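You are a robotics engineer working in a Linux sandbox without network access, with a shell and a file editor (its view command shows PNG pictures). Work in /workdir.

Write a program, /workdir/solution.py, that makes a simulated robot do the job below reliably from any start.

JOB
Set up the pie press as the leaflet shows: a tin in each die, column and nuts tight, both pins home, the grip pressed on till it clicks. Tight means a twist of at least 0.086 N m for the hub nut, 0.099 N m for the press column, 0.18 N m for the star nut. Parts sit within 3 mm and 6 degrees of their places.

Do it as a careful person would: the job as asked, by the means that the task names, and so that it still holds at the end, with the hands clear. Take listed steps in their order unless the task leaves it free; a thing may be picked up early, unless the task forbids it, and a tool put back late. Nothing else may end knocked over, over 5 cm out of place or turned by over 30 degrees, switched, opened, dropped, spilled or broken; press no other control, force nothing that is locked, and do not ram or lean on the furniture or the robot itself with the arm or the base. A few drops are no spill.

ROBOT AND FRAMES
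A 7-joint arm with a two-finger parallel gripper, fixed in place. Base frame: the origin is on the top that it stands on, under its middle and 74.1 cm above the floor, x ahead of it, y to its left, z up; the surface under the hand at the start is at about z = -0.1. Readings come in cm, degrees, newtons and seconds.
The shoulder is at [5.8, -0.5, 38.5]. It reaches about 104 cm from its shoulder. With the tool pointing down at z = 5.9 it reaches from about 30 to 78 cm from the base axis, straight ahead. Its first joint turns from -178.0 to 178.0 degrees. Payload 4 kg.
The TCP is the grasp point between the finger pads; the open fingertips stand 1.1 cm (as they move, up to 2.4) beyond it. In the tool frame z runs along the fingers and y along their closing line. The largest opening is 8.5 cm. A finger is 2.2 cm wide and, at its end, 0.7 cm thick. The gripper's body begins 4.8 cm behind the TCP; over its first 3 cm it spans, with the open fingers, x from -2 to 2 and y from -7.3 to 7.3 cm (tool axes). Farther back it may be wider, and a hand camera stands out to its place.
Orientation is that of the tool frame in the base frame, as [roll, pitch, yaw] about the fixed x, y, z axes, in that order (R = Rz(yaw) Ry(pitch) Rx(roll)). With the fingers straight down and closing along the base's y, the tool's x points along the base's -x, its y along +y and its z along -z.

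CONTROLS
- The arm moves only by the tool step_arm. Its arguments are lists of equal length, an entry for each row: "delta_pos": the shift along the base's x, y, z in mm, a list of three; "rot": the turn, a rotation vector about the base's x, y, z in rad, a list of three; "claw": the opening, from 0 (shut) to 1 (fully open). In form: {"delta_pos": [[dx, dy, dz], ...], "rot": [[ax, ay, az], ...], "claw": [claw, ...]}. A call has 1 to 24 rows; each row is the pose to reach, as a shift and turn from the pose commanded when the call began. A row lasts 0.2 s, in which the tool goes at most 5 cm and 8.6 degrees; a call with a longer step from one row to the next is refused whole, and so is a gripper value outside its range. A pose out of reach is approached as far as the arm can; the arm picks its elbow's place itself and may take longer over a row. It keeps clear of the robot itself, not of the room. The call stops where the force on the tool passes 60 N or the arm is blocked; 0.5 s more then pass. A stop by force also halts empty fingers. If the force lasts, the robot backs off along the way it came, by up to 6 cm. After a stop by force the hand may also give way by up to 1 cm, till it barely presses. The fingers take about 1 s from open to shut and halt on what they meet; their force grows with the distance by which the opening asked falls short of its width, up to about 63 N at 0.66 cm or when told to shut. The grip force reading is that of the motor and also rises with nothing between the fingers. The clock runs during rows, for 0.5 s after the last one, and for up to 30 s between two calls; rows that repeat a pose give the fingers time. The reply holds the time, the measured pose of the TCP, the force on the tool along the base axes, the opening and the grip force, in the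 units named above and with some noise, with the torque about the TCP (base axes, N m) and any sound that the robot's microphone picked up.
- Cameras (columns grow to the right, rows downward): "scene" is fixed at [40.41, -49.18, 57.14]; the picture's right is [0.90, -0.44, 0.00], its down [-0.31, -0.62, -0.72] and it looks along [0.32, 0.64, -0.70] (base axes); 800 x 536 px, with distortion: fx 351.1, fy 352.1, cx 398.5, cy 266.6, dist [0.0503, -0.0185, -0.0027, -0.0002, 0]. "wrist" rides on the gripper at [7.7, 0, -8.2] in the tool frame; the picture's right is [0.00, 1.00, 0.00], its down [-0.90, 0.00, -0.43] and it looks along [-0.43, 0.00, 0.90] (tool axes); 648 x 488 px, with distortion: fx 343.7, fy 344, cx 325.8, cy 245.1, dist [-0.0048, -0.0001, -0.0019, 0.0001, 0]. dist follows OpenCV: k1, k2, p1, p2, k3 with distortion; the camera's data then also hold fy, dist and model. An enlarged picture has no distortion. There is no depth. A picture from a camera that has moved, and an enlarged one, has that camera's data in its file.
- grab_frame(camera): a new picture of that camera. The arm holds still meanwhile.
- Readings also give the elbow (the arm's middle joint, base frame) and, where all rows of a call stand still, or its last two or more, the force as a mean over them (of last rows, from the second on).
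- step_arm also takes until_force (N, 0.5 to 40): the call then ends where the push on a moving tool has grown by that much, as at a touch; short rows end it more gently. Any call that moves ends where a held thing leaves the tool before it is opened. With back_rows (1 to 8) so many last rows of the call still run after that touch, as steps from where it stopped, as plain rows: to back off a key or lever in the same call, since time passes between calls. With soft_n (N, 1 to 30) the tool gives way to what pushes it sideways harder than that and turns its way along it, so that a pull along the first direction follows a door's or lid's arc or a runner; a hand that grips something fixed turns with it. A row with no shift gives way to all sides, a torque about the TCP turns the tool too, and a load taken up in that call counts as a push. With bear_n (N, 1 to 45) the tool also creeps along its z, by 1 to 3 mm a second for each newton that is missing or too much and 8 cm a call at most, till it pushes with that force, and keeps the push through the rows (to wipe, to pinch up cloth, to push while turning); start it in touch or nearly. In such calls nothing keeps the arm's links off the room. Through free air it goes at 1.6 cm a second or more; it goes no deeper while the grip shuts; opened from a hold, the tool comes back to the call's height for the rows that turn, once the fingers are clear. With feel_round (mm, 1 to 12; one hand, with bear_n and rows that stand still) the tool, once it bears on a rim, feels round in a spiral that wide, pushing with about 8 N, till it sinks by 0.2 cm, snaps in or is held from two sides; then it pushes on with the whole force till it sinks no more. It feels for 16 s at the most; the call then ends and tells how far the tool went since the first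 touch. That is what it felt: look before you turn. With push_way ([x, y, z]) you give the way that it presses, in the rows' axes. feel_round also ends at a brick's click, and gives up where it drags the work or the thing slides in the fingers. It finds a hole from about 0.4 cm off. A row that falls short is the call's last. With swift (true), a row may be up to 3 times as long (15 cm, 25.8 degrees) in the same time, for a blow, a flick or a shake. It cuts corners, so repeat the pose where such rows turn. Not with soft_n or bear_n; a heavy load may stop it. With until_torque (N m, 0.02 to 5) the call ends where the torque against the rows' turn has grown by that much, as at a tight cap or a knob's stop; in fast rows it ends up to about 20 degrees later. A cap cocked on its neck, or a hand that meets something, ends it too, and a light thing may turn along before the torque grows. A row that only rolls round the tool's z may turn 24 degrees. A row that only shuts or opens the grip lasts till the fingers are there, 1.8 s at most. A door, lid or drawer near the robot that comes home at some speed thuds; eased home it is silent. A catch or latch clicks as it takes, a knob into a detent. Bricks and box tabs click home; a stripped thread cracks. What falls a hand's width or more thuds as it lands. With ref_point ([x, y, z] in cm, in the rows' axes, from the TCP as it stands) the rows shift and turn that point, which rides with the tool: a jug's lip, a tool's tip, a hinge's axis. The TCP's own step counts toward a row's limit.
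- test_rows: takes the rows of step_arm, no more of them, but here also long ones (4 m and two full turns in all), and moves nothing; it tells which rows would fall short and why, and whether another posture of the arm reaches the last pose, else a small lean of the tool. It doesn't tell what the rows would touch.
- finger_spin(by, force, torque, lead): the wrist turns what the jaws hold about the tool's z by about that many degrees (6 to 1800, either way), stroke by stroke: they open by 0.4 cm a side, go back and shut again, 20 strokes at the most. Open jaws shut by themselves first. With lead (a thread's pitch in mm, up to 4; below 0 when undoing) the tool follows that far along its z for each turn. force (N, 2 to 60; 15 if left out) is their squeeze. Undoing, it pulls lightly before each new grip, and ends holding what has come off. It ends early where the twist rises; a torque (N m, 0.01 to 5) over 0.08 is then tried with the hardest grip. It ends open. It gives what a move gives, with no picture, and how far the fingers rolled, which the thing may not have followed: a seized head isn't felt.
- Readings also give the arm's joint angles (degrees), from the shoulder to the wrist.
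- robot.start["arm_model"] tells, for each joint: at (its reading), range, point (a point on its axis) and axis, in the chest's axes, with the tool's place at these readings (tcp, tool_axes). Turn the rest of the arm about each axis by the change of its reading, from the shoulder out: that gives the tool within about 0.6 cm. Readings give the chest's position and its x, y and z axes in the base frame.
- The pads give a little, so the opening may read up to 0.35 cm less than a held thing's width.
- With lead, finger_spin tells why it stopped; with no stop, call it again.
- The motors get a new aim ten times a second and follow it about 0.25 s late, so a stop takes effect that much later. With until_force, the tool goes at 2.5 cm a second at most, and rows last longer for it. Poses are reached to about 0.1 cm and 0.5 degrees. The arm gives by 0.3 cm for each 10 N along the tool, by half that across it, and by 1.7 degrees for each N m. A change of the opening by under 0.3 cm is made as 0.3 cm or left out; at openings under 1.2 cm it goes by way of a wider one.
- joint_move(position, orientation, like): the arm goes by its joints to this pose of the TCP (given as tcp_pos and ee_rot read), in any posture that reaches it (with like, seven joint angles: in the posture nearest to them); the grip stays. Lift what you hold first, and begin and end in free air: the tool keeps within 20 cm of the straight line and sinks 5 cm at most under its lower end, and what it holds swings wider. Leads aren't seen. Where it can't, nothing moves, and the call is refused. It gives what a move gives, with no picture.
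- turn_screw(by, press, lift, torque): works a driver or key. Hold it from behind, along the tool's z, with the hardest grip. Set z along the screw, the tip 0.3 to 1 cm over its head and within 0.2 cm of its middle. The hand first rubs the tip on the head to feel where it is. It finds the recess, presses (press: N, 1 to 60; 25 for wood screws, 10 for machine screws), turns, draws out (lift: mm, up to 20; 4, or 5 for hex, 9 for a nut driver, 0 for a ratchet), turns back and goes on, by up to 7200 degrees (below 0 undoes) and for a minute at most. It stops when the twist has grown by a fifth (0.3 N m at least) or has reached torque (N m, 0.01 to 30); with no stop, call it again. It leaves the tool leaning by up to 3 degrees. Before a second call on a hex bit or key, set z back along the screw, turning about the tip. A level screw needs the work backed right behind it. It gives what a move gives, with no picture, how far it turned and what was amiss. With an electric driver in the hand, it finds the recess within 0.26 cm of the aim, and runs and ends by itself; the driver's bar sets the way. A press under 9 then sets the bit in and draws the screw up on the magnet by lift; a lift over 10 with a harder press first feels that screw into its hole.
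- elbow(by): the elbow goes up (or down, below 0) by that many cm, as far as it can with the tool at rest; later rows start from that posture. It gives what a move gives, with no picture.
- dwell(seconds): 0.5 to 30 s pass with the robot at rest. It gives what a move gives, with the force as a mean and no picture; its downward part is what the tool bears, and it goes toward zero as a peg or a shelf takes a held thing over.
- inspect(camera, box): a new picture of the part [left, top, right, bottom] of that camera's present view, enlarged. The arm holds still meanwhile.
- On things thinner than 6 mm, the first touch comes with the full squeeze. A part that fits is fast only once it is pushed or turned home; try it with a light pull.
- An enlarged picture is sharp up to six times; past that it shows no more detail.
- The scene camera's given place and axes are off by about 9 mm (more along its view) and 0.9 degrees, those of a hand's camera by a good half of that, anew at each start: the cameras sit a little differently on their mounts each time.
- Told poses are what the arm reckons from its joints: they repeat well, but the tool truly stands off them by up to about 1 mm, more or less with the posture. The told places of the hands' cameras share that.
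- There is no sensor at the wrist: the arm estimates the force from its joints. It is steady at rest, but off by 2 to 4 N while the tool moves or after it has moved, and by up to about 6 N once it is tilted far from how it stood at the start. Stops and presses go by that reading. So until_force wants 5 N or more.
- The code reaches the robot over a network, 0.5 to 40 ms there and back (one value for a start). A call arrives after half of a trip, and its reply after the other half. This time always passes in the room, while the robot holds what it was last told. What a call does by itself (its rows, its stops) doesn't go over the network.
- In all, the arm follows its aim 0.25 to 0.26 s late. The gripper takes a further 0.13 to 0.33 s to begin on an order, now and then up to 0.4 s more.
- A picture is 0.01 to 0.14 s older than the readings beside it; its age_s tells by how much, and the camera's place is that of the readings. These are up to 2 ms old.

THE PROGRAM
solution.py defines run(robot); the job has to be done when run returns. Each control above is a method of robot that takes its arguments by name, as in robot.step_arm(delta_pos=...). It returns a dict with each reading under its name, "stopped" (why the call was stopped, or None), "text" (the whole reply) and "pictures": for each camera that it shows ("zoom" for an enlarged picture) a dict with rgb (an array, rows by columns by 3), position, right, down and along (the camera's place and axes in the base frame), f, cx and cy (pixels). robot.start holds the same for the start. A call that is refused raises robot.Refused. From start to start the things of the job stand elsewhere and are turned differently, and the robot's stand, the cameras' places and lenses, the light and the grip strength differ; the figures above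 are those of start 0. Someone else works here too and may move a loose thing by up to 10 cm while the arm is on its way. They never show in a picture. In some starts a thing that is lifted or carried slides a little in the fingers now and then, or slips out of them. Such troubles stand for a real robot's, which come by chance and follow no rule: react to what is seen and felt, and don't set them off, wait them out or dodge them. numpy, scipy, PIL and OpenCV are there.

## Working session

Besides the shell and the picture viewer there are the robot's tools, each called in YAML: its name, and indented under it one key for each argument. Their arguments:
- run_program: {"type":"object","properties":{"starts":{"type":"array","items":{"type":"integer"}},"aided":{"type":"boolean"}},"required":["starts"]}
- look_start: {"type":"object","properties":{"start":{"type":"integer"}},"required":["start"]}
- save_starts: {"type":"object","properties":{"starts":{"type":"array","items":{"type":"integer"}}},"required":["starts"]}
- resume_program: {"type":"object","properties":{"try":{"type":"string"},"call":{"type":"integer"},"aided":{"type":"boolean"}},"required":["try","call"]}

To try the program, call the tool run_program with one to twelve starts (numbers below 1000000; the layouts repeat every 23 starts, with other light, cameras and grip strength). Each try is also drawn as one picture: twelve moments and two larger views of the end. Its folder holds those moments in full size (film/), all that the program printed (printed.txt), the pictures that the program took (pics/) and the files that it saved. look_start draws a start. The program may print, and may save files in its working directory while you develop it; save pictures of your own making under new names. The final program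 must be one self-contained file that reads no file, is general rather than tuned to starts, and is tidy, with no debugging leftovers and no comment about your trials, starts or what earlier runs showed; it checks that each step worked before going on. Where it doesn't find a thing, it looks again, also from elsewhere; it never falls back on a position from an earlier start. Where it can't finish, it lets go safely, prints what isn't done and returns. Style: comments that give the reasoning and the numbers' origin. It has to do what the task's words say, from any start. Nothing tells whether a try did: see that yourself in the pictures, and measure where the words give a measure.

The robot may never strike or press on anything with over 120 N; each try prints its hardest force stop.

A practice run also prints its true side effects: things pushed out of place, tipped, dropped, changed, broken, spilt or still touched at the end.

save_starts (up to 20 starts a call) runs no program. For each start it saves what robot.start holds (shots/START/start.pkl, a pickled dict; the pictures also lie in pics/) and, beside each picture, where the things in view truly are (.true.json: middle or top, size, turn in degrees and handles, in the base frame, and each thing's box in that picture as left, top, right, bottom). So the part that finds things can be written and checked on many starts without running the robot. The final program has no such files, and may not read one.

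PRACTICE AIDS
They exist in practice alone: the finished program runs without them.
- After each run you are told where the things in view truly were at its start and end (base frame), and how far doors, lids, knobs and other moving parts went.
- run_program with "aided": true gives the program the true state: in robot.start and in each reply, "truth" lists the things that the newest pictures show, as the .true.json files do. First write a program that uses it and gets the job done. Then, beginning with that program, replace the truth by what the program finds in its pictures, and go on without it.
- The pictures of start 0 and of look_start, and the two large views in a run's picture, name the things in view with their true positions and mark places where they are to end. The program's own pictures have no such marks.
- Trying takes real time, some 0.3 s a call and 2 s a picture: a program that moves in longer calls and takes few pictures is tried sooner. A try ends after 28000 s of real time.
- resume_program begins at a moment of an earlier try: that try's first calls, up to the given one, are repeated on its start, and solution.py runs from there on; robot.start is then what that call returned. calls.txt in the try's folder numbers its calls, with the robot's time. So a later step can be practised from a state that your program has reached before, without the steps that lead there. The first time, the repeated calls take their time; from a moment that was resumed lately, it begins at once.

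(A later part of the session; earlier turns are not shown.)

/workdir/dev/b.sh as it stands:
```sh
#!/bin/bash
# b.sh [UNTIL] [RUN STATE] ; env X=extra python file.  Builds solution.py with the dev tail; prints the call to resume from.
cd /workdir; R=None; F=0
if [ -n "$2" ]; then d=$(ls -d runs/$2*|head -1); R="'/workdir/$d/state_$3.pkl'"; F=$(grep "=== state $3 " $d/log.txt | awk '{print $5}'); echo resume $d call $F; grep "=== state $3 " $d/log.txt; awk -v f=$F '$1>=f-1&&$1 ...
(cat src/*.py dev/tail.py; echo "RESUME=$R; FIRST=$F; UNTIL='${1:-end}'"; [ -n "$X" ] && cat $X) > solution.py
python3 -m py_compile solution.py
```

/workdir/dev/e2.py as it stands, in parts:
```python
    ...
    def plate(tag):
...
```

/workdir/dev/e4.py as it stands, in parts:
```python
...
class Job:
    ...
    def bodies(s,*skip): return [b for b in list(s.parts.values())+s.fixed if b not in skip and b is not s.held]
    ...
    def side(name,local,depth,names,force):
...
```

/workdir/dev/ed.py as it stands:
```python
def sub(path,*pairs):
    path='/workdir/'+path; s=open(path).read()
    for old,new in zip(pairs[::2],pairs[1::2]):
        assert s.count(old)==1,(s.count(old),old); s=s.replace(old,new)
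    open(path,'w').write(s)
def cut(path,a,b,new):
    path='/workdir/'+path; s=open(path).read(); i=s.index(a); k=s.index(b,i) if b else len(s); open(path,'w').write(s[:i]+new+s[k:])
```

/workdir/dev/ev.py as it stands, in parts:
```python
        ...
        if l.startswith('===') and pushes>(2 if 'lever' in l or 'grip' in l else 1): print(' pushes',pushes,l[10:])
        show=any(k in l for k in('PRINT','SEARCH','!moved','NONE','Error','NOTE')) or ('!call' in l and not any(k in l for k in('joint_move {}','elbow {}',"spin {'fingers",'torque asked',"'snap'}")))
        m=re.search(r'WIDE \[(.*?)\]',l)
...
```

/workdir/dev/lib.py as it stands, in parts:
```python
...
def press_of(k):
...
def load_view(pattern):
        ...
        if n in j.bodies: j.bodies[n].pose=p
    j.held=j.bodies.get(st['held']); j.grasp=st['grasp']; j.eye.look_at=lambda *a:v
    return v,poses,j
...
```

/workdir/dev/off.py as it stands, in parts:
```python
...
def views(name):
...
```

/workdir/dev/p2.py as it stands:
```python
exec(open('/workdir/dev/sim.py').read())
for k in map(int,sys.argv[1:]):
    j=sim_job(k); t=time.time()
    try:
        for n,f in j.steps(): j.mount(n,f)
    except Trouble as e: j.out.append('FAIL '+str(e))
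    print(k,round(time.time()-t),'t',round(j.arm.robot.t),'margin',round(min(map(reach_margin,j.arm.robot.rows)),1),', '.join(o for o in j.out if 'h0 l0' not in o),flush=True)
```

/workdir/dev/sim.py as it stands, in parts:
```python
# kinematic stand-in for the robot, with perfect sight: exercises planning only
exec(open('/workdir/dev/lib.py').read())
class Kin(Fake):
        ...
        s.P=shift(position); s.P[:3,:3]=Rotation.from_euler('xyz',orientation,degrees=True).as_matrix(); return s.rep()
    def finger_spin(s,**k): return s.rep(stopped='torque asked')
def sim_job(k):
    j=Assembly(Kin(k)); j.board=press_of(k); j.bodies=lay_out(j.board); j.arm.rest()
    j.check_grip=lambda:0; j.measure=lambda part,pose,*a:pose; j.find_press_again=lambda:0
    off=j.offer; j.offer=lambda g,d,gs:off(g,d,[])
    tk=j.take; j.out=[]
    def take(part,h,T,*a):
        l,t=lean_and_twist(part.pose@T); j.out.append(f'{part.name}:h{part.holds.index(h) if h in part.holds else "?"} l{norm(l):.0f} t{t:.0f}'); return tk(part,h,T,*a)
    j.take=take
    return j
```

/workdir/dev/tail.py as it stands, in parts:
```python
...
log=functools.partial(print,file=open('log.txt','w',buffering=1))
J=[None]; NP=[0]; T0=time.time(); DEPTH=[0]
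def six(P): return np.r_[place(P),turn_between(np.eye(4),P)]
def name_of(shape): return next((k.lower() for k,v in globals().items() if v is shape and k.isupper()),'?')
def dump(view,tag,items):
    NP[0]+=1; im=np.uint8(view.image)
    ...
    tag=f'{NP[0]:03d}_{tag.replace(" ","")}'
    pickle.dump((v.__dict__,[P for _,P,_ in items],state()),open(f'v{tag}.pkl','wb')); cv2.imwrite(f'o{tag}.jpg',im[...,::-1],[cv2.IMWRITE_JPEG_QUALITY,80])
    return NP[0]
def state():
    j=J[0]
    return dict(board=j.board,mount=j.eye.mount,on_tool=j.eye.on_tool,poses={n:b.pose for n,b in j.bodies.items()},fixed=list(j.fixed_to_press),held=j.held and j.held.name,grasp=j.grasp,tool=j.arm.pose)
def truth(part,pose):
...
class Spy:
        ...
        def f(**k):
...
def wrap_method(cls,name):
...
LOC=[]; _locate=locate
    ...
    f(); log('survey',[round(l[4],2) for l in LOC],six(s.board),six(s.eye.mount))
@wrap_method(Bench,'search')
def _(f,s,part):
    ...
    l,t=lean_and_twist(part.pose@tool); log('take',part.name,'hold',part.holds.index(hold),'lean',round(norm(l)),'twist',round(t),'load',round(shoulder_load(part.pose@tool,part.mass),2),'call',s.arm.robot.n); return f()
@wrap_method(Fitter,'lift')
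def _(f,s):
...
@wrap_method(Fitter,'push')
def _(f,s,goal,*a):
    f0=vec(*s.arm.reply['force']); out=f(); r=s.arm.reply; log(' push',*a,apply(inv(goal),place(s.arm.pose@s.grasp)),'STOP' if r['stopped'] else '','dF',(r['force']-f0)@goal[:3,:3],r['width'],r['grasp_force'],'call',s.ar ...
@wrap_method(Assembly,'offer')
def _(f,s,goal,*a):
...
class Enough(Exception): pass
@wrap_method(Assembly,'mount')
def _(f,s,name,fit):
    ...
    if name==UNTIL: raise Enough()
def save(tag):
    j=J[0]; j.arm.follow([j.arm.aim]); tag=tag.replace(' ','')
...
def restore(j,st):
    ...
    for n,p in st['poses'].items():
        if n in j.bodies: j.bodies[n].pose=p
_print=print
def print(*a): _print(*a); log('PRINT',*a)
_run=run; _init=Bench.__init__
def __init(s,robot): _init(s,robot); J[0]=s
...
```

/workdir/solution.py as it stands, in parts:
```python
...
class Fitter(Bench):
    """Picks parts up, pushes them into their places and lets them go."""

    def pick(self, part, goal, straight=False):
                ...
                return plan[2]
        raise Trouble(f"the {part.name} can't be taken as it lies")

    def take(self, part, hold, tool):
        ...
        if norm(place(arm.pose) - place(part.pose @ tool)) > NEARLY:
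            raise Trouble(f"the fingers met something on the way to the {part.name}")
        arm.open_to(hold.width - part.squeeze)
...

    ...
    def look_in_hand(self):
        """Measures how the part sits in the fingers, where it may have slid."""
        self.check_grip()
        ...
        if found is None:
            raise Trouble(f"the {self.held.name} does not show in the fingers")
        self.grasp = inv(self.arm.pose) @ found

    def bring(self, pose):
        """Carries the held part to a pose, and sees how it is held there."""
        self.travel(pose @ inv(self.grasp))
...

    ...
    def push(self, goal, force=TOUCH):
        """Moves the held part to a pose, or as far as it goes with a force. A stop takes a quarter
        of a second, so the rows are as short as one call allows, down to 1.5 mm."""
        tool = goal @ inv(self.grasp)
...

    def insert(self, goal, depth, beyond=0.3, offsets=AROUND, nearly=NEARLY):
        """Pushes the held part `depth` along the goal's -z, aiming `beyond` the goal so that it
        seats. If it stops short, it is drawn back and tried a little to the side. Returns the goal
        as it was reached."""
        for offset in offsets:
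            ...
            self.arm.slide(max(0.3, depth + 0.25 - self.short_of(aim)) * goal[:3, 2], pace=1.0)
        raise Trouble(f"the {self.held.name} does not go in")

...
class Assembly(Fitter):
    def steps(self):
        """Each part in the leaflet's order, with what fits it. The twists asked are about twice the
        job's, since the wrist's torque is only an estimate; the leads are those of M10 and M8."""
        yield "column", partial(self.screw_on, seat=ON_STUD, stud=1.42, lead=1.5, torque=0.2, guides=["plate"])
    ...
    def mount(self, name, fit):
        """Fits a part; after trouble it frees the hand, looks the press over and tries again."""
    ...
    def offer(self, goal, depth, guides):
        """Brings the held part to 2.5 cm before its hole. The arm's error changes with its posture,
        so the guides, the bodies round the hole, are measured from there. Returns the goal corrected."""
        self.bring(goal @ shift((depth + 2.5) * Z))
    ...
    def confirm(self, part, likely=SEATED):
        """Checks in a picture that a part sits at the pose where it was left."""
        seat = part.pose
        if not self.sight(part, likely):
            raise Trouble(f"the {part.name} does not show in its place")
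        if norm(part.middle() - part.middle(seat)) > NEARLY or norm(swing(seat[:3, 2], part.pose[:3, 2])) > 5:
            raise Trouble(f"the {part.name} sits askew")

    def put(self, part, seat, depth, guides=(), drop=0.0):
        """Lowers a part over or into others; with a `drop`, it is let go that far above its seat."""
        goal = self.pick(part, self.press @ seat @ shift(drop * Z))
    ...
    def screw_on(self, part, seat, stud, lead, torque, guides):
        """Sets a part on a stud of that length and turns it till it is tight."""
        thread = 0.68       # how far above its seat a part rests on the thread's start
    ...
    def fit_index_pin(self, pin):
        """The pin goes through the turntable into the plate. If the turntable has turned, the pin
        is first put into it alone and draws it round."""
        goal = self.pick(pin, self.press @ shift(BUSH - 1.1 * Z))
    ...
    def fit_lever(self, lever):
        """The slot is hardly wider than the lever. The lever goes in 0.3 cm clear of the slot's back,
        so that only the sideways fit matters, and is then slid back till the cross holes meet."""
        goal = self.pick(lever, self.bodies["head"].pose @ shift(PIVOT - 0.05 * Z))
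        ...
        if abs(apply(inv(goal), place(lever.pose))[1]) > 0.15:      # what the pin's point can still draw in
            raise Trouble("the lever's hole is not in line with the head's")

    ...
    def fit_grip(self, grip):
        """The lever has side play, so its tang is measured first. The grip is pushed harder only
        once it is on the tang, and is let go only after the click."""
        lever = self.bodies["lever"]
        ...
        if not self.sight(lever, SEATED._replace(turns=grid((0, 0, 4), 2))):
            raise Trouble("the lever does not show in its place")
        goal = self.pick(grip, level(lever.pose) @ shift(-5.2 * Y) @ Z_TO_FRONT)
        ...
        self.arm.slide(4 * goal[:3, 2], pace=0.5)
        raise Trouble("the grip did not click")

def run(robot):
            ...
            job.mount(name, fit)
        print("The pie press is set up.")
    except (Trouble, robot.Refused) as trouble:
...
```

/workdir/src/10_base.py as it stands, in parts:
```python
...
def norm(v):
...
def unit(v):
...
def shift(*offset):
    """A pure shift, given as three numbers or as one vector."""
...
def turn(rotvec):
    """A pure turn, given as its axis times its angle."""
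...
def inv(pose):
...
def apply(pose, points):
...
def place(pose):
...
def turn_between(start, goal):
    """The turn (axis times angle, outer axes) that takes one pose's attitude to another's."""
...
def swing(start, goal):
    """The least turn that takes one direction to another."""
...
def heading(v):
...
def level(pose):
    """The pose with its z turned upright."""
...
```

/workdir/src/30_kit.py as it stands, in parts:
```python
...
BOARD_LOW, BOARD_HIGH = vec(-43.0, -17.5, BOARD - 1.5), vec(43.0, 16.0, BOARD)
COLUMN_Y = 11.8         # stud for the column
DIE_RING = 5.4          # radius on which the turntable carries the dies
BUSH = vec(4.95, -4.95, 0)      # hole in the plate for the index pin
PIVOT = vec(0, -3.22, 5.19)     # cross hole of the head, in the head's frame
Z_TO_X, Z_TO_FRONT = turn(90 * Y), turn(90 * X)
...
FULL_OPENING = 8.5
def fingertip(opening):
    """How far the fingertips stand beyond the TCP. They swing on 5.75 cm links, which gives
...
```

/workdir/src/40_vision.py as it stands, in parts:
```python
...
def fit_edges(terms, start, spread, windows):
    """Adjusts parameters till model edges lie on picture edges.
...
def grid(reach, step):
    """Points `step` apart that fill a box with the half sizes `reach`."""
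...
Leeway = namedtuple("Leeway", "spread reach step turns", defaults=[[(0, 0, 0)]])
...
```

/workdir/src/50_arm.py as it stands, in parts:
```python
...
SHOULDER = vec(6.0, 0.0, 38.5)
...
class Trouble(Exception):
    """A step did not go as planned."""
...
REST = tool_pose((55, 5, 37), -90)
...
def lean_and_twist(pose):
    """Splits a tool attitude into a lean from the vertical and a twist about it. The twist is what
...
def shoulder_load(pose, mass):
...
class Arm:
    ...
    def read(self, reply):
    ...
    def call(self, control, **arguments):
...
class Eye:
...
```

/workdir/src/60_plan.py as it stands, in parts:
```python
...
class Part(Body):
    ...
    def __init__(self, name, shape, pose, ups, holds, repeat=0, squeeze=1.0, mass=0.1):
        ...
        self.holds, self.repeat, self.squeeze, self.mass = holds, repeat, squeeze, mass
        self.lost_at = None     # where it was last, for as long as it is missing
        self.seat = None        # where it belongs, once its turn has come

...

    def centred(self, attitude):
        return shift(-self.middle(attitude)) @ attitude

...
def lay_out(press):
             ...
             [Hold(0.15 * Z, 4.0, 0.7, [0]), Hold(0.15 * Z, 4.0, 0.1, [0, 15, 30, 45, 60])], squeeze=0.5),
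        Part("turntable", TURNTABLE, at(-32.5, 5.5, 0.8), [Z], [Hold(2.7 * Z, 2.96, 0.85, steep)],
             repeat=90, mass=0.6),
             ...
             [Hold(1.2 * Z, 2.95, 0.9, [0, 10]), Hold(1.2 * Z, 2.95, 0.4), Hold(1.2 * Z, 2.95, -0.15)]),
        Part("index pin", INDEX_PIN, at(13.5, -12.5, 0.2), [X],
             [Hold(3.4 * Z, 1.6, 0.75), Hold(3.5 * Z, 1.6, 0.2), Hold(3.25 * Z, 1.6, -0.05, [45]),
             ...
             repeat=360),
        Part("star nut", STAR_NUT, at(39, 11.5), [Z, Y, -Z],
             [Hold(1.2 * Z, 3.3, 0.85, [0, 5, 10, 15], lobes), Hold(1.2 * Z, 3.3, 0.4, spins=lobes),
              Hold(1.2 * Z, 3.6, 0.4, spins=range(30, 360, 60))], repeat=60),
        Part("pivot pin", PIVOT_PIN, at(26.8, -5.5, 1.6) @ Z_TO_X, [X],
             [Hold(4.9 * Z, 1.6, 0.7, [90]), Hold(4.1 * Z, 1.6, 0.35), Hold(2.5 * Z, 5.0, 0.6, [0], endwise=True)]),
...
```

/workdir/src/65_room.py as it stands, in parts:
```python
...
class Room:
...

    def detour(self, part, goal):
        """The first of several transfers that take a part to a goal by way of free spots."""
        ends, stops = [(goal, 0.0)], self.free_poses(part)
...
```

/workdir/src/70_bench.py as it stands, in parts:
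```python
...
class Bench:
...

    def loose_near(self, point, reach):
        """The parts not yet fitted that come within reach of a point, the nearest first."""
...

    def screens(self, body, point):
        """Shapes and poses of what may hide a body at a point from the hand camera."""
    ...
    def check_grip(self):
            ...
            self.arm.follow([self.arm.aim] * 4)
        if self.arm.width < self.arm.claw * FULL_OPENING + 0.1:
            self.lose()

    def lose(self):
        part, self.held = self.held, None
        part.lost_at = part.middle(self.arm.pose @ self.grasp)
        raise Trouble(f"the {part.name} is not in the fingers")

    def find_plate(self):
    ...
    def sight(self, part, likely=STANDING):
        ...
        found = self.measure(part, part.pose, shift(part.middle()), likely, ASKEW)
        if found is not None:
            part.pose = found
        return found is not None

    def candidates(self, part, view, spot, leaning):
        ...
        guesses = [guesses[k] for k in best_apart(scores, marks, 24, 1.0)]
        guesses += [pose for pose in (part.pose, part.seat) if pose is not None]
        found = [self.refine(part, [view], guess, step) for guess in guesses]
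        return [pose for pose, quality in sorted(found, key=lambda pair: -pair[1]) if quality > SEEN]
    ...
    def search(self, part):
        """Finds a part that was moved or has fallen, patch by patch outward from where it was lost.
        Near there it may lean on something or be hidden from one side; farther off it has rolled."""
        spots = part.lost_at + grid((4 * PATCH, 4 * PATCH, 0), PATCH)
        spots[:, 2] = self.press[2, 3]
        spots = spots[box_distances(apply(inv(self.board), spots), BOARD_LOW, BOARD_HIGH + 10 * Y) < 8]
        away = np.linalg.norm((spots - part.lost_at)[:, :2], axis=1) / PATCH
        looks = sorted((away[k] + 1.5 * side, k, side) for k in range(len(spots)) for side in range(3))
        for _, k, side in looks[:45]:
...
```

```bash
cd /workdir && cat > src/80_job.py <<'EOF'


# ---------------------------------------------------------------------------
# Handling a part.
# ---------------------------------------------------------------------------

TOUCH = 8.0         # N: clear of the force reading's noise, and well under the 20 that slide the press

# Sideways offsets to try when a part stops at a hole's mouth. The chamfers guide it in from
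# about 0.1 cm off, so neighbouring tries lie about that far apart.
AROUND = [0 * X] * 2 + [apply(turn(angle * Z), radius * X) for radius, count in ((0.12, 6), (0.24, 10))
                        for angle in np.arange(count) * 360 / count]
ACROSS = [offset * X for offset in (0, -0.05, 0.05, 0, -0.1, 0.1, -0.05, 0.05, -0.15, 0.15, -0.1, 0.1, -0.2, 0.2)]


class Fitter(Bench):
    """Picks parts up, pushes them into their places and lets them go."""

    def pick(self, part, seat, above=0.0):
        """Lifts a part so that it can be left `above` its seat. If it lies badly for that, it is first
        set down another way, or what hems it in is moved. Returns the goal, turned to suit the hold."""
        part.seat, goal = seat, seat @ shift(above * Z)
        for other in self.loose_near(part, seat, 0.3):
            self.move_aside(other)
        for _ in range(8):
            self.search(part)
            room = self.room(part)
            direct = room.transfer(part, part.pose, goal)
            if direct.hold:
                if self.take(part, direct):
                    self.lift()
                    return direct.end
            elif (stage := room.detour(part, goal)).hold:
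                self.move_over(part, stage)
            elif neighbours := self.loose_near(part, part.pose, 6):
                self.move_aside(neighbours[0])
            else:
                break
        raise Trouble(f"the {part.name} can't be taken as it lies")

    def move_aside(self, part):
        self.search(part)
        room = self.room(part)
        transfers = [room.transfer(part, part.pose, spot) for spot in room.free_poses(part)]
        best = min(transfers, key=lambda transfer: transfer.cost, default=Transfer())
        if not best.hold:
            raise Trouble(f"the {part.name} is in the way and can't be taken")
        self.move_over(part, best)

    def move_over(self, part, transfer):
        """Takes a part to a free spot."""
        if self.take(part, transfer):
            self.lift()
            self.bring(shift(3 * Z) @ transfer.end)
            self.push(shift(-0.1 * Z) @ transfer.end)
            self.release(transfer.end)

    def take(self, part, transfer):
        """Pinches a part. Returns False if a last look shows that it is no longer where it was."""
        arm, hold, tool, expected = self.arm, transfer.hold, transfer.tool, part.pose
        points = part.points(inv(tool))
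        clear = fingertip(hold.width) - points[abs(points[:, 0]) < 1.5, 2].min()    # fingertips just off the part
        arm.open_to(hold.width + TAKING_GAP)
        self.travel(expected @ tool @ shift(-(clear + 2) * Z))
        if shoulder_load(arm.pose, part.mass) > 0.95 and arm.reply["elbow"][2] > SHOULDER[2] + 5:
            arm.swing_elbow_out()
        if not self.sight(part) or abs(part.points() - part.points(expected)).max() > 1.0:
            return False
        arm.glide(part.pose @ tool @ shift(-(clear + 0.3) * Z))
        arm.move(part.pose @ tool, pace=0.4, until_force=1.5 * TOUCH)
        self.hold = hold
        if norm(place(arm.pose) - place(part.pose @ tool)) > NEARLY:
            raise Trouble(f"the fingers met something on the way to the {part.name}")
        arm.open_to(hold.width - part.squeeze)
        grasp = inv(arm.pose) @ part.pose
        self.held, self.grasp = part, shift(-apply(grasp, hold.point)[1] * Y) @ grasp
        self.check_grip()
        return True

    def lift(self):
        """Raises the held part off its peg, or draws it out of its hole. At full stretch the arm may
        lack the strength; then it draws the part toward itself as it rises."""
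        part, height = self.held, self.arm.pose[2, 3]
        self.arm.slide(3.2 * (part.seat[:3, 2] if part.is_entered() else Z), pace=0.5, until_force=3 * TOUCH)
        self.check_grip()
        if self.arm.pose[2, 3] < height + 2 and shoulder_load(self.arm.pose, part.mass) > 0.95:
            self.arm.slide(6 * unit((SHOULDER - place(self.arm.pose)) * (X + Y)), pace=0.5, until_force=2 * TOUCH)
        self.look_in_hand()

    def look_in_hand(self):
        """Measures how the part sits in the fingers, where it may have slid."""
        self.check_grip()
        pose, frame = self.arm.pose @ self.grasp, self.arm.pose.copy()
        frame[:3, 3] = apply(pose, self.hold.point)
        found = self.measure(self.held, pose, frame, GRIPPED, SLIPPED)
        if found is None:
            self.arm.follow([self.arm.aim] * 4)
            self.check_grip()
            raise Trouble(f"the {self.held.name} does not show in the fingers")
        self.grasp = inv(self.arm.pose) @ found

    def bring(self, pose):
        """Carries the held part to a pose, and sees how it is held there."""
        self.travel(pose @ inv(self.grasp))
        self.look_in_hand()

    def short_of(self, goal):
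        return apply(inv(goal), place(self.arm.pose @ self.grasp))[2]

    def push(self, goal, force=TOUCH):
        """Moves the held part to a pose, or as far as it goes with a force. A stop takes a quarter
        of a second, so the rows are as short as one call allows, down to 1.5 mm."""
        tool = goal @ inv(self.grasp)
        self.arm.move(tool, pace=max(0.15, norm(place(tool) - place(self.arm.aim)) / 23), until_force=force)
        self.check_grip()

    def insert(self, goal, depth, beyond=0.3, offsets=AROUND, nearly=NEARLY):
        """Pushes the held part `depth` along the goal's -z, aiming `beyond` the goal so that it
        seats. If it stops short, it is drawn back and tried a little to the side. Returns the goal
        as it was reached."""
        for offset in offsets:
            aim = goal @ shift(offset)
            self.arm.glide(aim @ shift((depth + 0.25) * Z) @ inv(self.grasp), pace=1.5)
            self.check_grip()
            self.push(aim @ shift(-beyond * Z))
            self.look_in_hand()
            if self.short_of(aim) < nearly:
                return aim
            self.arm.slide(max(0.3, depth + 0.25 - self.short_of(aim)) * goal[:3, 2], pace=1.0)
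            self.check_grip()
        raise Trouble(f"the {self.held.name} does not go in")

    def release(self, pose):
        """Leaves the held part, which should come to rest at the pose."""
        self.held.pose, self.held = pose, None
        self.back_off()

    def back_off(self):
        """Opens the fingers and draws them back far enough to see what they were round."""
        self.arm.open_to(max(self.arm.width, self.hold.width + LEAVING_GAP))
        self.arm.glide(self.arm.aim @ shift(-(self.hold.bite + 4.5) * Z), pace=1.5)
        self.hold = None

    def let_go(self):
        """Frees the hand after trouble. A held part goes back to where it was taken from, or as far
        toward there as the hand gets, and is lowered till it touches."""
        if self.held:
            with suppress(Trouble):
                self.travel(shift(3 * Z) @ self.held.pose @ inv(self.grasp))
        if self.held:
            height = (self.arm.pose @ self.grasp)[2, 3] - self.held.pose[2, 3]
            self.arm.slide(-(height + 0.1) * Z, pace=0.2, until_force=TOUCH)
            self.release(self.arm.pose @ self.grasp)
        if self.hold:
            self.back_off()


# ---------------------------------------------------------------------------
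# The leaflet's steps. Seats are given in the press frame; their heights are
# the sums of the sizes of the parts beneath.
# ---------------------------------------------------------------------------

ON_STUD = shift(COLUMN_Y * Y)
ON_TANG = shift(-5.2 * Y) @ Z_TO_FRONT      # the grip in the lever's frame
THREAD = 0.68       # how far above its seat a screwed part rests on the thread's start
# Dies are taken from near to far. The farthest needs a flat hand, so it gets the side toward the robot.
STATIONS = [shift(DIE_RING * way) for way in (Y, -X, -Y, X)]
# Light parts that a falling one could knock out of place, under the name of the part that locks them in.
LOCKED_BY = {"turntable": "washer", "punch": "tin 1", "head": "punch", "pivot pin": "lever"}


class Assembly(Fitter):

    def steps(self):
        """Each part in the leaflet's order, with what fits it. The twists asked are about twice the
        job's, since the wrist's torque is only an estimate; the leads are those of M10 and M8."""
        yield "column", partial(self.screw_on, seat=ON_STUD, stud=1.42, lead=1.5, torque=0.2, guides=["plate"])
        # With a drop, the fingers can't go all the way: the column's top, the plate or the die is in their way.
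        yield "sleeve", partial(self.put, seat=ON_STUD @ shift(0.8 * Z), depth=13.8, guides=["column"], drop=1.9)
        yield "washer", partial(self.put, seat=np.eye(4), depth=5.06, guides=["spindle"], drop=0.75)
        yield "turntable", partial(self.put, seat=shift(0.3 * Z), depth=4.76, guides=["plate", "sleeve", "column"])
        yield "hub nut", partial(self.screw_on, seat=shift(3.87 * Z), stud=1.2, lead=1.25, torque=0.18,
                                 guides=["spindle", "turntable"])
        yield "index pin", self.fit_index_pin
        for k, station in enumerate(STATIONS, 1):
            yield f"die {k}", partial(self.put, seat=station @ shift(0.5 * Z), depth=0.8, guides=["turntable"])
        for k, station in enumerate(STATIONS, 1):
            yield f"tin {k}", partial(self.put, seat=station @ shift(1.68 * Z), depth=1.5, drop=0.65)
        yield "punch", partial(self.put, seat=STATIONS[0] @ shift(1.76 * Z), depth=2.1, drop=0.02)
        yield "head", partial(self.put, seat=ON_STUD @ shift(7.0 * Z), depth=7.6)
        yield "lever", self.fit_lever
        yield "star nut", partial(self.screw_on, seat=ON_STUD @ shift(13.4 * Z), stud=1.2, lead=1.25, torque=0.32,
                                  guides=["column"])
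        yield "pivot pin", self.fit_pivot_pin
        yield "grip", self.fit_grip

    def missing(self):
        return [name for name, _ in self.steps() if name not in self.fixed_to_press]

    def assemble(self):
        """Fits the first part that is missing, till none is. After trouble it frees the hand, finds
        the part, looks at what that may have knocked, and tries again."""
        fits, setbacks = dict(self.steps()), Counter()
        self.withdraw()
        while self.missing():
            part = self.bodies[self.missing()[0]]
            try:
                if setbacks[part]:
                    self.search(part)
                    for other in self.loose_near(part, part.pose, 4):
                        self.visit(other)
                if setbacks and part.name in LOCKED_BY:
                    self.review([LOCKED_BY[part.name]])
                fits[part.name](part)
                self.fixed_to_press.append(part.name)
                if not self.missing():
                    self.review(["tin 2", "tin 3", "tin 4"])
            except Trouble as trouble:
                setbacks[part] += 1
                if setbacks[part] > 6:
                    raise
                print(f"Setback at the {part.name}: {trouble}.")
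                self.let_go()
            self.withdraw()

    def review(self, names):
        """Checks that fitted parts are still in their places."""
        gone = [name for name in names if not self.visit(self.bodies[name])]
        if gone:
            self.fixed_to_press = [name for name in self.fixed_to_press if name not in gone]
            raise Trouble(f"out of place again: {', '.join(gone)}")

    def offer(self, goal, depth, guides):
        """Brings the held part to 2.5 cm before its hole. The arm's error changes with its posture,
        so the guides, the bodies round the hole, are measured from there. Returns the goal corrected."""
        self.bring(goal @ shift((depth + 2.5) * Z))
        if not guides:
            return goal
        mouth = apply(goal, depth * Z)
        view = self.eye.look_at([mouth], 12 if "plate" in guides else max(3.0, self.held.box.high[0] + 0.5))
        terms = [(view, body.shape, self.screens(body, mouth), lambda x, body=body: (view.pose, shift(x) @ body.pose))
                 for body in map(self.bodies.get, guides)]
        return shift(fit_edges(terms, np.zeros(3), (0.1, 0.1, 0.03), (0.12, 0.08, 0.04, 0.02))) @ goal

    def confirm(self, part, likely=SEATED):
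        """Checks in a picture that a part sits at the pose where it was left."""
        seat = part.pose
        if not self.sight(part, likely):
            raise Trouble(f"the {part.name} does not show in its place")
        if not part.sits_at(seat):
            part.lost_at = part.pose
            raise Trouble(f"the {part.name} sits askew")
        part.centre_on(seat)

    def put(self, part, seat, depth, guides=(), drop=0.0):
        """Lowers a part over or into others; with a `drop`, it is let go that far above its seat."""
        if part.sits_at(self.press @ seat):     # it has slipped out of the fingers right into its place
            part.centre_on(self.press @ seat)
            return
        goal = self.offer(self.pick(part, self.press @ seat, drop), depth - drop, guides)
        self.insert(goal, depth - drop, beyond=0.0 if drop else 0.3)
        self.release(goal @ shift(-drop * Z))
        self.confirm(part)

    def screw_on(self, part, seat, stud, lead, torque, guides):
        """Sets a part on a stud of that length and turns it till it is tight."""
        seat = self.press @ seat
        if not any(part.sits_at(seat @ shift(height * Z)) for height in np.linspace(0, THREAD, 5)):
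            goal = self.offer(self.pick(part, seat @ shift(THREAD * Z)), stud - THREAD, guides)
            self.insert(goal, stud - THREAD)
            # The fingers turn about the tool's z; a part off that axis would wrench at the stud.
            if norm(place(self.grasp)[:2]) > 0.2 or norm(swing(-Z, self.grasp[:3, 2])) > 2.5:
                self.release(goal)
        if not self.held and not self.take(part, self.room(part).from_above(part)):
            raise Trouble(f"the {part.name} is not on its stud")
        for _ in range(5):      # a call gives two to three turns, and the threads are six long
            stopped = self.arm.call("finger_spin", by=1800, lead=lead, torque=torque)["stopped"]
            if stopped:
                break
        self.release(seat)
        self.confirm(part, SEATED._replace(turns=grid((0, 0, part.repeat / 2), 3), spread=SEATED.spread[:5] + (30,)))
        if "torque asked" not in (stopped or ""):
            raise Trouble(f"the {part.name} did not come tight ({stopped})")

    def fit_index_pin(self, pin):
        """The pin goes through the turntable into the plate. If the turntable has turned, the pin
        is first put into it alone and draws it round."""
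        goal = self.pick(pin, self.press @ shift(BUSH - 1.1 * Z))
        turntable = self.bodies["turntable"]
        self.bring(goal @ shift(4.9 * Z))
        turned = Leeway((0.03, 0.03, 0, 0, 0, 20), (0, 0, 0), 0.2, grid((0, 0, 45), 2))
        found = self.measure(turntable, turntable.pose, turntable.pose, turned, ASKEW)
        if found is None:
            raise Trouble("the turntable does not show in its place")
        offset = min((apply(found @ turn(90 * k * Z), BUSH) - place(goal) for k in range(4)), key=norm) * (X + Y)
        if norm(offset) > 0.12:
            self.insert(shift(offset) @ goal @ shift(1.5 * Z), 0.9, beyond=0.0)
            self.push(goal @ shift(1.5 * Z))
            self.arm.slide(2 * Z, pace=1.0)
        turntable.pose = self.press @ shift(0.3 * Z)
        goal = self.offer(goal, 2.4, ["turntable"])
        self.insert(goal, 2.4)
        self.release(goal)
        self.confirm(pin)

    def fit_lever(self, lever):
        """The slot is hardly wider than the lever. The lever goes in 0.3 cm clear of the slot's back,
        so that only the sideways fit matters, and is then slid back till the cross holes meet."""
        goal = self.pick(lever, self.bodies["head"].pose @ shift(PIVOT - 0.05 * Z))
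        ahead = self.offer(goal @ shift(-0.3 * Y), 1.65, [])
        self.push(self.insert(ahead, 1.65, beyond=-0.1, offsets=ACROSS, nearly=0.7) @ shift(0, 0.3, 0.05))
        self.release(goal)
        self.confirm(lever)
        if abs(apply(inv(goal), place(lever.pose))[1]) > 0.15:      # what the pin's point can still draw in
            raise Trouble("the lever's hole is not in line with the head's")

    def fit_pivot_pin(self, pin):
        """The pin's 3.2 cm shank goes in till its knob meets the head's cheek."""
        goal = self.pick(pin, self.bodies["head"].pose @ shift(PIVOT + (1.09 - 3.2) * X) @ Z_TO_X)
        goal = self.offer(goal, 3.2, ["head"])
        self.insert(goal, 3.2, beyond=0.15)
        self.release(goal)
        self.confirm(pin, SEATED._replace(spread=(0.08, 0.08, 0.05, 2, 2, 2)))

    def has_clicked(self):
        return "click" in self.arm.sounds or "snap" in self.arm.sounds

    def fit_grip(self, grip):
        """The lever has side play, so its tang is measured first. The grip is pushed harder only
        once it is on the tang, and is let go only after the click."""
        lever = self.bodies["lever"]
        if self.has_clicked() and norm(grip.middle() - grip.middle(lever.pose @ ON_TANG)) < 1:
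            return      # it was lost from sight after its click, and has been found on the lever
        self.arm.open_to(4.0)
        self.travel(self.eye.viewpoint(lever.middle(), 17, heading(self.press[:3, 1]), 0))
        if not self.sight(lever, SEATED._replace(turns=grid((0, 0, 4), 2))):
            raise Trouble("the lever does not show in its place")
        goal = self.offer(self.pick(grip, level(lever.pose) @ ON_TANG), 2.4, ["lever"])
        self.arm.sounds = ""
        reached = self.insert(goal @ shift(1.2 * Z), 1.2, beyond=0.0) @ shift(-1.2 * Z)
        for force in (12, 18, 26, 36, 40):
            # The arm gives by 0.15 cm for each 10 N, so the aim has to lie that much deeper.
            self.push(reached @ shift(-(0.1 + 0.015 * force) * Z), force)
            if self.has_clicked():
                # Under the grip's weight the lever sinks by 2 degrees, onto the punch.
                self.release(level(lever.pose) @ turn(2 * X) @ ON_TANG)
                if not self.sight(grip, SEATED._replace(spread=(0.15, 0.15, 0.1, 1, 1, 2))):
                    raise Trouble("the grip does not show on the lever")
                return
            self.look_in_hand()
        self.arm.slide(4 * goal[:3, 2], pace=0.5)
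        raise Trouble("the grip did not click")


def run(robot):
    job = Assembly(robot)
    try:
        job.survey()
        job.assemble()
        print("The pie press is set up.")
    except (Trouble, robot.Refused) as trouble:
        print(f"Stopped: {trouble}. Not fitted: {', '.join(job.missing()) or 'nothing'}.")
        with suppress(Trouble, robot.Refused):
            job.let_go()
            job.arm.rest()
EOF
cat > tmp/e.py <<'EOF'
exec(open('/workdir/dev/ed.py').read())
sub('src/60_plan.py','''        self.lost_at = None     # where it was last, for as long as it is missing
''','''        self.lost_at = None     # its last pose, for as long as it is missing
''','''    def centred(self, attitude):
''','''    def is_entered(self):
        """Whether it is on its way into its seat, near enough to be caught there."""
        if self.seat is None:
            return False
        x, y, z = place(inv(self.seat) @ self.pose)
        return np.hypot(x, y) < 0.5 and z < 3.2 and norm(swing(self.seat[:3, 2], self.pose[:3, 2])) < 20

    def centre_on(self, seat):
        """A round seat fixes all but the part's turn, and more exactly than a picture does."""
        if self.repeat < 360:
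            self.pose = seat @ turn(heading((inv(seat) @ self.pose)[:3, 0]) * Z)

    def centred(self, attitude):
''')
sub('src/65_room.py','''    def detour(self, part, goal):
''','''    def from_above(self, part):
        """The best way to take a part along its own axis."""
        hold = part.holds[0]
        costs = self.costs(part, part.pose, hold, hold.stances[0], TAKING_GAP)
        return Transfer(costs.min(), hold, hold.tools(hold.stances[0])[costs.argmin()], part.pose)

    def detour(self, part, goal):
''')
cut('src/70_bench.py','    def loose_near(','    def screens(','''    def loose_near(self, part, pose, reach):
        """The other parts not yet fitted that come within reach of a part at a pose, the nearest first."""
        gaps = {body: box_distances(body.points(inv(pose) @ body.pose), part.box.low, part.box.high).min()
                for name, body in self.bodies.items()
                if isinstance(body, Part) and body is not part and name not in self.fixed_to_press}
        return [other for other in sorted(gaps, key=gaps.get) if gaps[other] < reach]

''')
sub('src/70_bench.py','''        if self.arm.width < self.arm.claw * FULL_OPENING + 0.1:
            self.lose()

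    def lose(self):
        part, self.held = self.held, None
        part.lost_at = part.middle(self.arm.pose @ self.grasp)
        raise Trouble(f"the {part.name} is not in the fingers")
''','''        if self.arm.width < self.arm.claw * FULL_OPENING + 0.1:
            part, self.held = self.held, None
            part.lost_at = self.arm.pose @ self.grasp
            raise Trouble(f"the {part.name} is not in the fingers")
''','''        if found is not None:
            part.pose = found
        return found is not None
''','''        part.pose, part.lost_at = (part.pose, part.pose) if found is None else (found, None)
        return found is not None

    def visit(self, part):
        """Goes to look at a part, from up to three sides, and searches for it if it is gone. Tells
        whether it is still where it was."""
        known = part.pose
        for viewpoint in self.viewpoints(part.middle(), 16 + part.radius):
            self.travel(viewpoint)
            there = self.sight(part) and part.sits_at(known)
            part.pose = known
            if there:
                return True
        part.lost_at = known
        self.search(part)
        return part.sits_at(known)
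''','''        guesses += [pose for pose in (part.pose, part.seat) if pose is not None]
''','''        guesses += [pose for pose in (part.pose, part.lost_at, part.seat) if pose is not None]
''','''        """Finds a part that was moved or has fallen, patch by patch outward from where it was lost.
        Near there it may lean on something or be hidden from one side; farther off it has rolled."""
        spots = part.lost_at + grid((4 * PATCH, 4 * PATCH, 0), PATCH)
        spots[:, 2] = self.press[2, 3]
        spots = spots[box_distances(apply(inv(self.board), spots), BOARD_LOW, BOARD_HIGH + 10 * Y) < 8]
        away = np.linalg.norm((spots - part.lost_at)[:, :2], axis=1) / PATCH
''','''        """If a part is missing, finds it, patch by patch outward from where it was lost. Near there
        it may lean on something or be hidden from one side; farther off it has rolled."""
        if part.lost_at is None:
            return
        last = part.middle(part.lost_at)
        spots = last + grid((4 * PATCH, 4 * PATCH, 0), PATCH)
        spots[:, 2] = self.press[2, 3]
        spots = spots[box_distances(apply(inv(self.board), spots), BOARD_LOW, BOARD_HIGH + 10 * Y) < 8]
        if part.seat is not None:
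            spots = np.vstack([spots, part.middle(part.seat)])
        away = np.linalg.norm((spots - last)[:, :2], axis=1) / PATCH
''')
EOF
python3 tmp/e.py
```

```text
(no output)
```

```bash
cd /workdir && cat > tmp/e.py <<'EOF'
exec(open('/workdir/dev/ed.py').read())
cut('src/80_job.py','        gone = [name for name in names','    def offer(','''        for name in names:
            self.fixed_to_press.remove(name)
            if not self.visit(self.bodies[name]):
                raise Trouble(f"the {name} is out of its place")
            self.fixed_to_press.append(name)

''')
sub('src/80_job.py','''        seat = part.pose
        if not self.sight(part, likely):''','''        left_at = part.pose
        if not self.sight(part, likely):''','''        if not part.sits_at(seat):
            part.lost_at = part.pose
            raise Trouble(f"the {part.name} sits askew")
        part.centre_on(seat)
''','''        if not part.sits_at(left_at):
            part.lost_at = part.pose
            raise Trouble(f"the {part.name} sits askew")
        part.centre_on(part.seat)
''','''        self.release(seat)
''','''        part.seat = seat
        self.release(seat)
''')
cut('dev/tail.py',"@wrap_method(Bench,'search')","@wrap_method(Fitter,'lift')",'''def rel(s,part,P): return f"{apply(inv(s.board),part.middle(P))} ax{P[:3,2]@s.board[:3,:3]}"
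@wrap_method(Bench,'search')
def _(f,s,part):
    if part.lost_at is None: return
    log('SEARCH',part.name,'call',s.arm.robot.n,'lost',rel(s,part,part.lost_at)); f(); log(' FOUND',part.name,rel(s,part,part.pose),truth(part,part.pose))
REF=[]
@wrap_method(Bench,'refine')
def _(f,s,part,views,*a):
    P,q=f(); REF.append((views[-1],P,q)); return P,q
@wrap_method(Bench,'candidates')
def _(f,s,part,view,spot,**k):
    del REF[:]; t=time.process_time(); g=f(); n=dump(view,'g'+part.name,[(part.shape,P,[]) for P in g[:2]],dict(spot=spot,**k))
    log(f'  g{n}',apply(inv(s.board),spot),np.sort([r[2] for r in REF])[::-1][:4],*([rel(s,part,g[0]),truth(part,g[0])] if g else []),'cpu',round(time.process_time()-t)); return g
@wrap_method(Bench,'cross_check')
def _(f,s,part,*a):
    del REF[:]; P=f(); v,Q,q=REF[-1]; log(f"  x{dump(v,'x'+part.name,[(part.shape,Q,[])])}",round(q,2),truth(part,Q),'' if P is None or norm(turn_between(P,Q))<1e-6 else 'snapped'); return P
@wrap_method(Bench,'withdraw')
def _(f,s):
    old=s.plate_seen; f(); l=LOC[-1]
    if old is not None: log(' plate',round(l[4],2),six(inv(old)@l[2])[[0,1,5]],'' if old is s.plate_seen else f"NOTE shifted {dump(l[0],'plate',[l[1:4]])}")
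    name=s.fixed_to_press[-1]; save(name if name not in SAVED else f'c{s.arm.robot.n+1}'); SAVED.add(name)
    if name==UNTIL: raise Enough()
SAVED=set()
@wrap_method(Fitter,'take')
def _(f,s,part,tr):
    l,t=lean_and_twist(part.pose@tr.tool); log('take',part.name,'hold',part.holds.index(tr.hold),'lean',round(norm(l)),'twist',round(t),'cost',round(float(tr.cost),1),'load',round(shoulder_load(part.pose@tr.tool,part.mass),2),'call',s.arm.robot.n); return f()
@wrap_method(Fitter,'move_over')
def _(f,s,part,tr):
    log('NOTE move over',part.name,rel(s,part,part.pose),'->',rel(s,part,tr.end)); return f()
''')
cut('dev/tail.py',"@wrap_method(Assembly,'mount')","def save(tag)",'')
sub('dev/tail.py','def dump(view,tag,items):','def dump(view,tag,items,extra={}):','[P for _,P,_ in items],state()),','[P for _,P,_ in items],dict(state(),truth=J[0].arm.robot.truth,**extra)),',
'grasp=j.grasp,tool=j.arm.pose)',"grasp=j.grasp,tool=j.arm.pose,plate_seen=j.plate_seen,marks={n:(b.lost_at,b.seat) for n,b in j.bodies.items() if isinstance(b,Part)})",
'''        if n in j.bodies: j.bodies[n].pose=p
''','''        if n in j.bodies: j.bodies[n].pose=p
    j.plate_seen=st.get('plate_seen')
    for n,m in st.get('marks',{}).items(): j.bodies[n].lost_at,j.bodies[n].seat=m
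''','''def _(f,s,goal,*a):
    g=f(); log(' offer',apply(inv(goal),place(g)),''','''def _(f,s,goal,depth,guides):
    g=f(); d=g@inv(goal); n=dump(VIEW[0],'f'+s.held.name,[(b.shape,d@b.pose,s.screens(b,place(g))) for b in map(s.bodies.get,guides)]) if guides else ''
    log(f' offer{n}',apply(inv(goal),place(g)),''',"@wrap_method(Assembly,'offer')","""VIEW=[None]
@wrap_method(Eye,'picture')
def _(f,s,*a):
    VIEW[0]=f(); return VIEW[0]
@wrap_method(Assembly,'offer')""")
sub('dev/lib.py',"    j.held=j.bodies.get","    for n,m in st.get('marks',{}).items(): j.bodies[n].lost_at,j.bodies[n].seat=m\n    j.st=st; j.held=j.bodies.get")
cut('dev/sim.py','def sim_job',None,'''def sim_job(k):
    j=Assembly(Kin(k)); j.board=press_of(k); j.bodies=lay_out(j.board); j.arm.rest()
    j.check_grip=lambda:0; j.measure=lambda part,pose,*a:pose
    def wd():
        try: j.travel(REST)
        except Trouble as e: j.out.append('(rest: %s)'%e)
        j.arm.rest()
    j.withdraw=wd
    off=j.offer; j.offer=lambda g,d,gs:off(g,d,[])
    tk=j.take; j.out=[]
    def take(part,tr):
        l,t=lean_and_twist(part.pose@tr.tool); l2,_=lean_and_twist(tr.end@tr.tool); j.out.append(f'{part.name}:h{part.holds.index(tr.hold)} l{norm(l):.0f}>{norm(l2):.0f} t{t:.0f} c{tr.cost:.0f}'); return tk(part,tr)
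    j.take=take
    return j
''')
sub('dev/p2.py','        for n,f in j.steps(): j.mount(n,f)','        j.assemble()')
sub('dev/ev.py',"'SEARCH',","'SEARCH','FOUND',")
EOF
python3 tmp/e.py && (python3 dev/p2.py 1 2 & python3 dev/p2.py 8 12; wait)
```

```text
1 22 t 580 margin 1.5 turntable:h0 l55>55 t-2 c13, die 1:h0 l10>10 t106 c3, die 2:h0 l20>20 t3 c5, die 3:h0 l35>35 t-3 c11, die 4:h0 l55>55 t-0 c16, star nut:h0 l5>5 t40 c2
8 23 t 584 margin 1.5 turntable:h0 l55>55 t-3 c12, die 1:h0 l10>10 t105 c3, die 2:h0 l20>20 t2 c5, die 3:h0 l35>35 t6 c11, die 4:h0 l55>55 t-1 c16, star nut:h0 l5>5 t38 c2
2 21 t 574 margin 1.7 turntable:h0 l55>55 t-3 c14, die 1:h0 l10>10 t125 c3, die 2:h0 l25>25 t3 c6, die 3:h0 l40>40 t-4 c13, die 4:h0 l60>60 t-1 c19
12 20 t 579 margin 1.0 turntable:h0 l55>55 t-3 c15, die 1:h0 l10>10 t135 c3, die 2:h0 l30>30 t2 c7, die 3:h0 l40>40 t6 c14, die 4:h0 l60>60 t-1 c20
```

```bash
cd /workdir && cat > dev/p3.py <<'EOF'
# planning for fallen parts: p3.py LAYOUT N [names]
exec(open('/workdir/dev/sim.py').read())
k,N=int(sys.argv[1]),int(sys.argv[2]); only=sys.argv[3:]
rng=np.random.default_rng(k); j=sim_job(k)
for name,fit in j.steps():
    part=j.bodies[name]; poses={n:b.pose for n,b in j.bodies.items()}; home=part.pose
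    fit(part); seat=part.pose; j.withdraw()
    if (not only and name not in('die 2','die 4','tin 2','tin 4')) or name.replace(' ','') in only:
      for up in part.ups:
        for i in range(N):
            for n,b in j.bodies.items(): b.pose=poses[n]
            room=j.room(part)
            for _ in range(500):
                att=part.centred(turn(rng.uniform(0,360)*Z)@turn(swing(up+1e-9*X,Z))); s=rng.uniform()
                spot=s*place(home)+(1-s)*place(seat)+rng.normal(0,5,3)
                P=shift(room.settled(part.points(att),spot[None])[0])@att; pts=part.points(P)
                if np.ptp(room.relief[room.cells(pts)])<.05: break
            part.pose=P; j.out=[]; t=time.time(); j.held=j.hold=None; j.arm.sounds=''; j.arm.rest()
            try: j.pick(part,part.seat,{'sleeve':1.9,'washer':.75}.get(name,.65*name.startswith('tin'))); r='ok  '
            except Trouble as e: r='FAIL '+str(e)
            print(r,name,'up',up,apply(inv(j.board),part.middle(P)),'ax',P[:3,2]@j.board[:3,:3],round(time.time()-t),'s',' | '.join(o.replace(name+':','') for o in j.out),flush=True)
    for n,b in j.bodies.items(): b.pose=poses[n]
    part.pose=seat; j.held=j.hold=None; j.fixed_to_press.append(name); j.arm.rest()
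EOF
nohup python3 dev/p3.py 1 4 > tmp/p3_1.txt 2>&1 &
dev/b.sh
```

```text
(no output)
```

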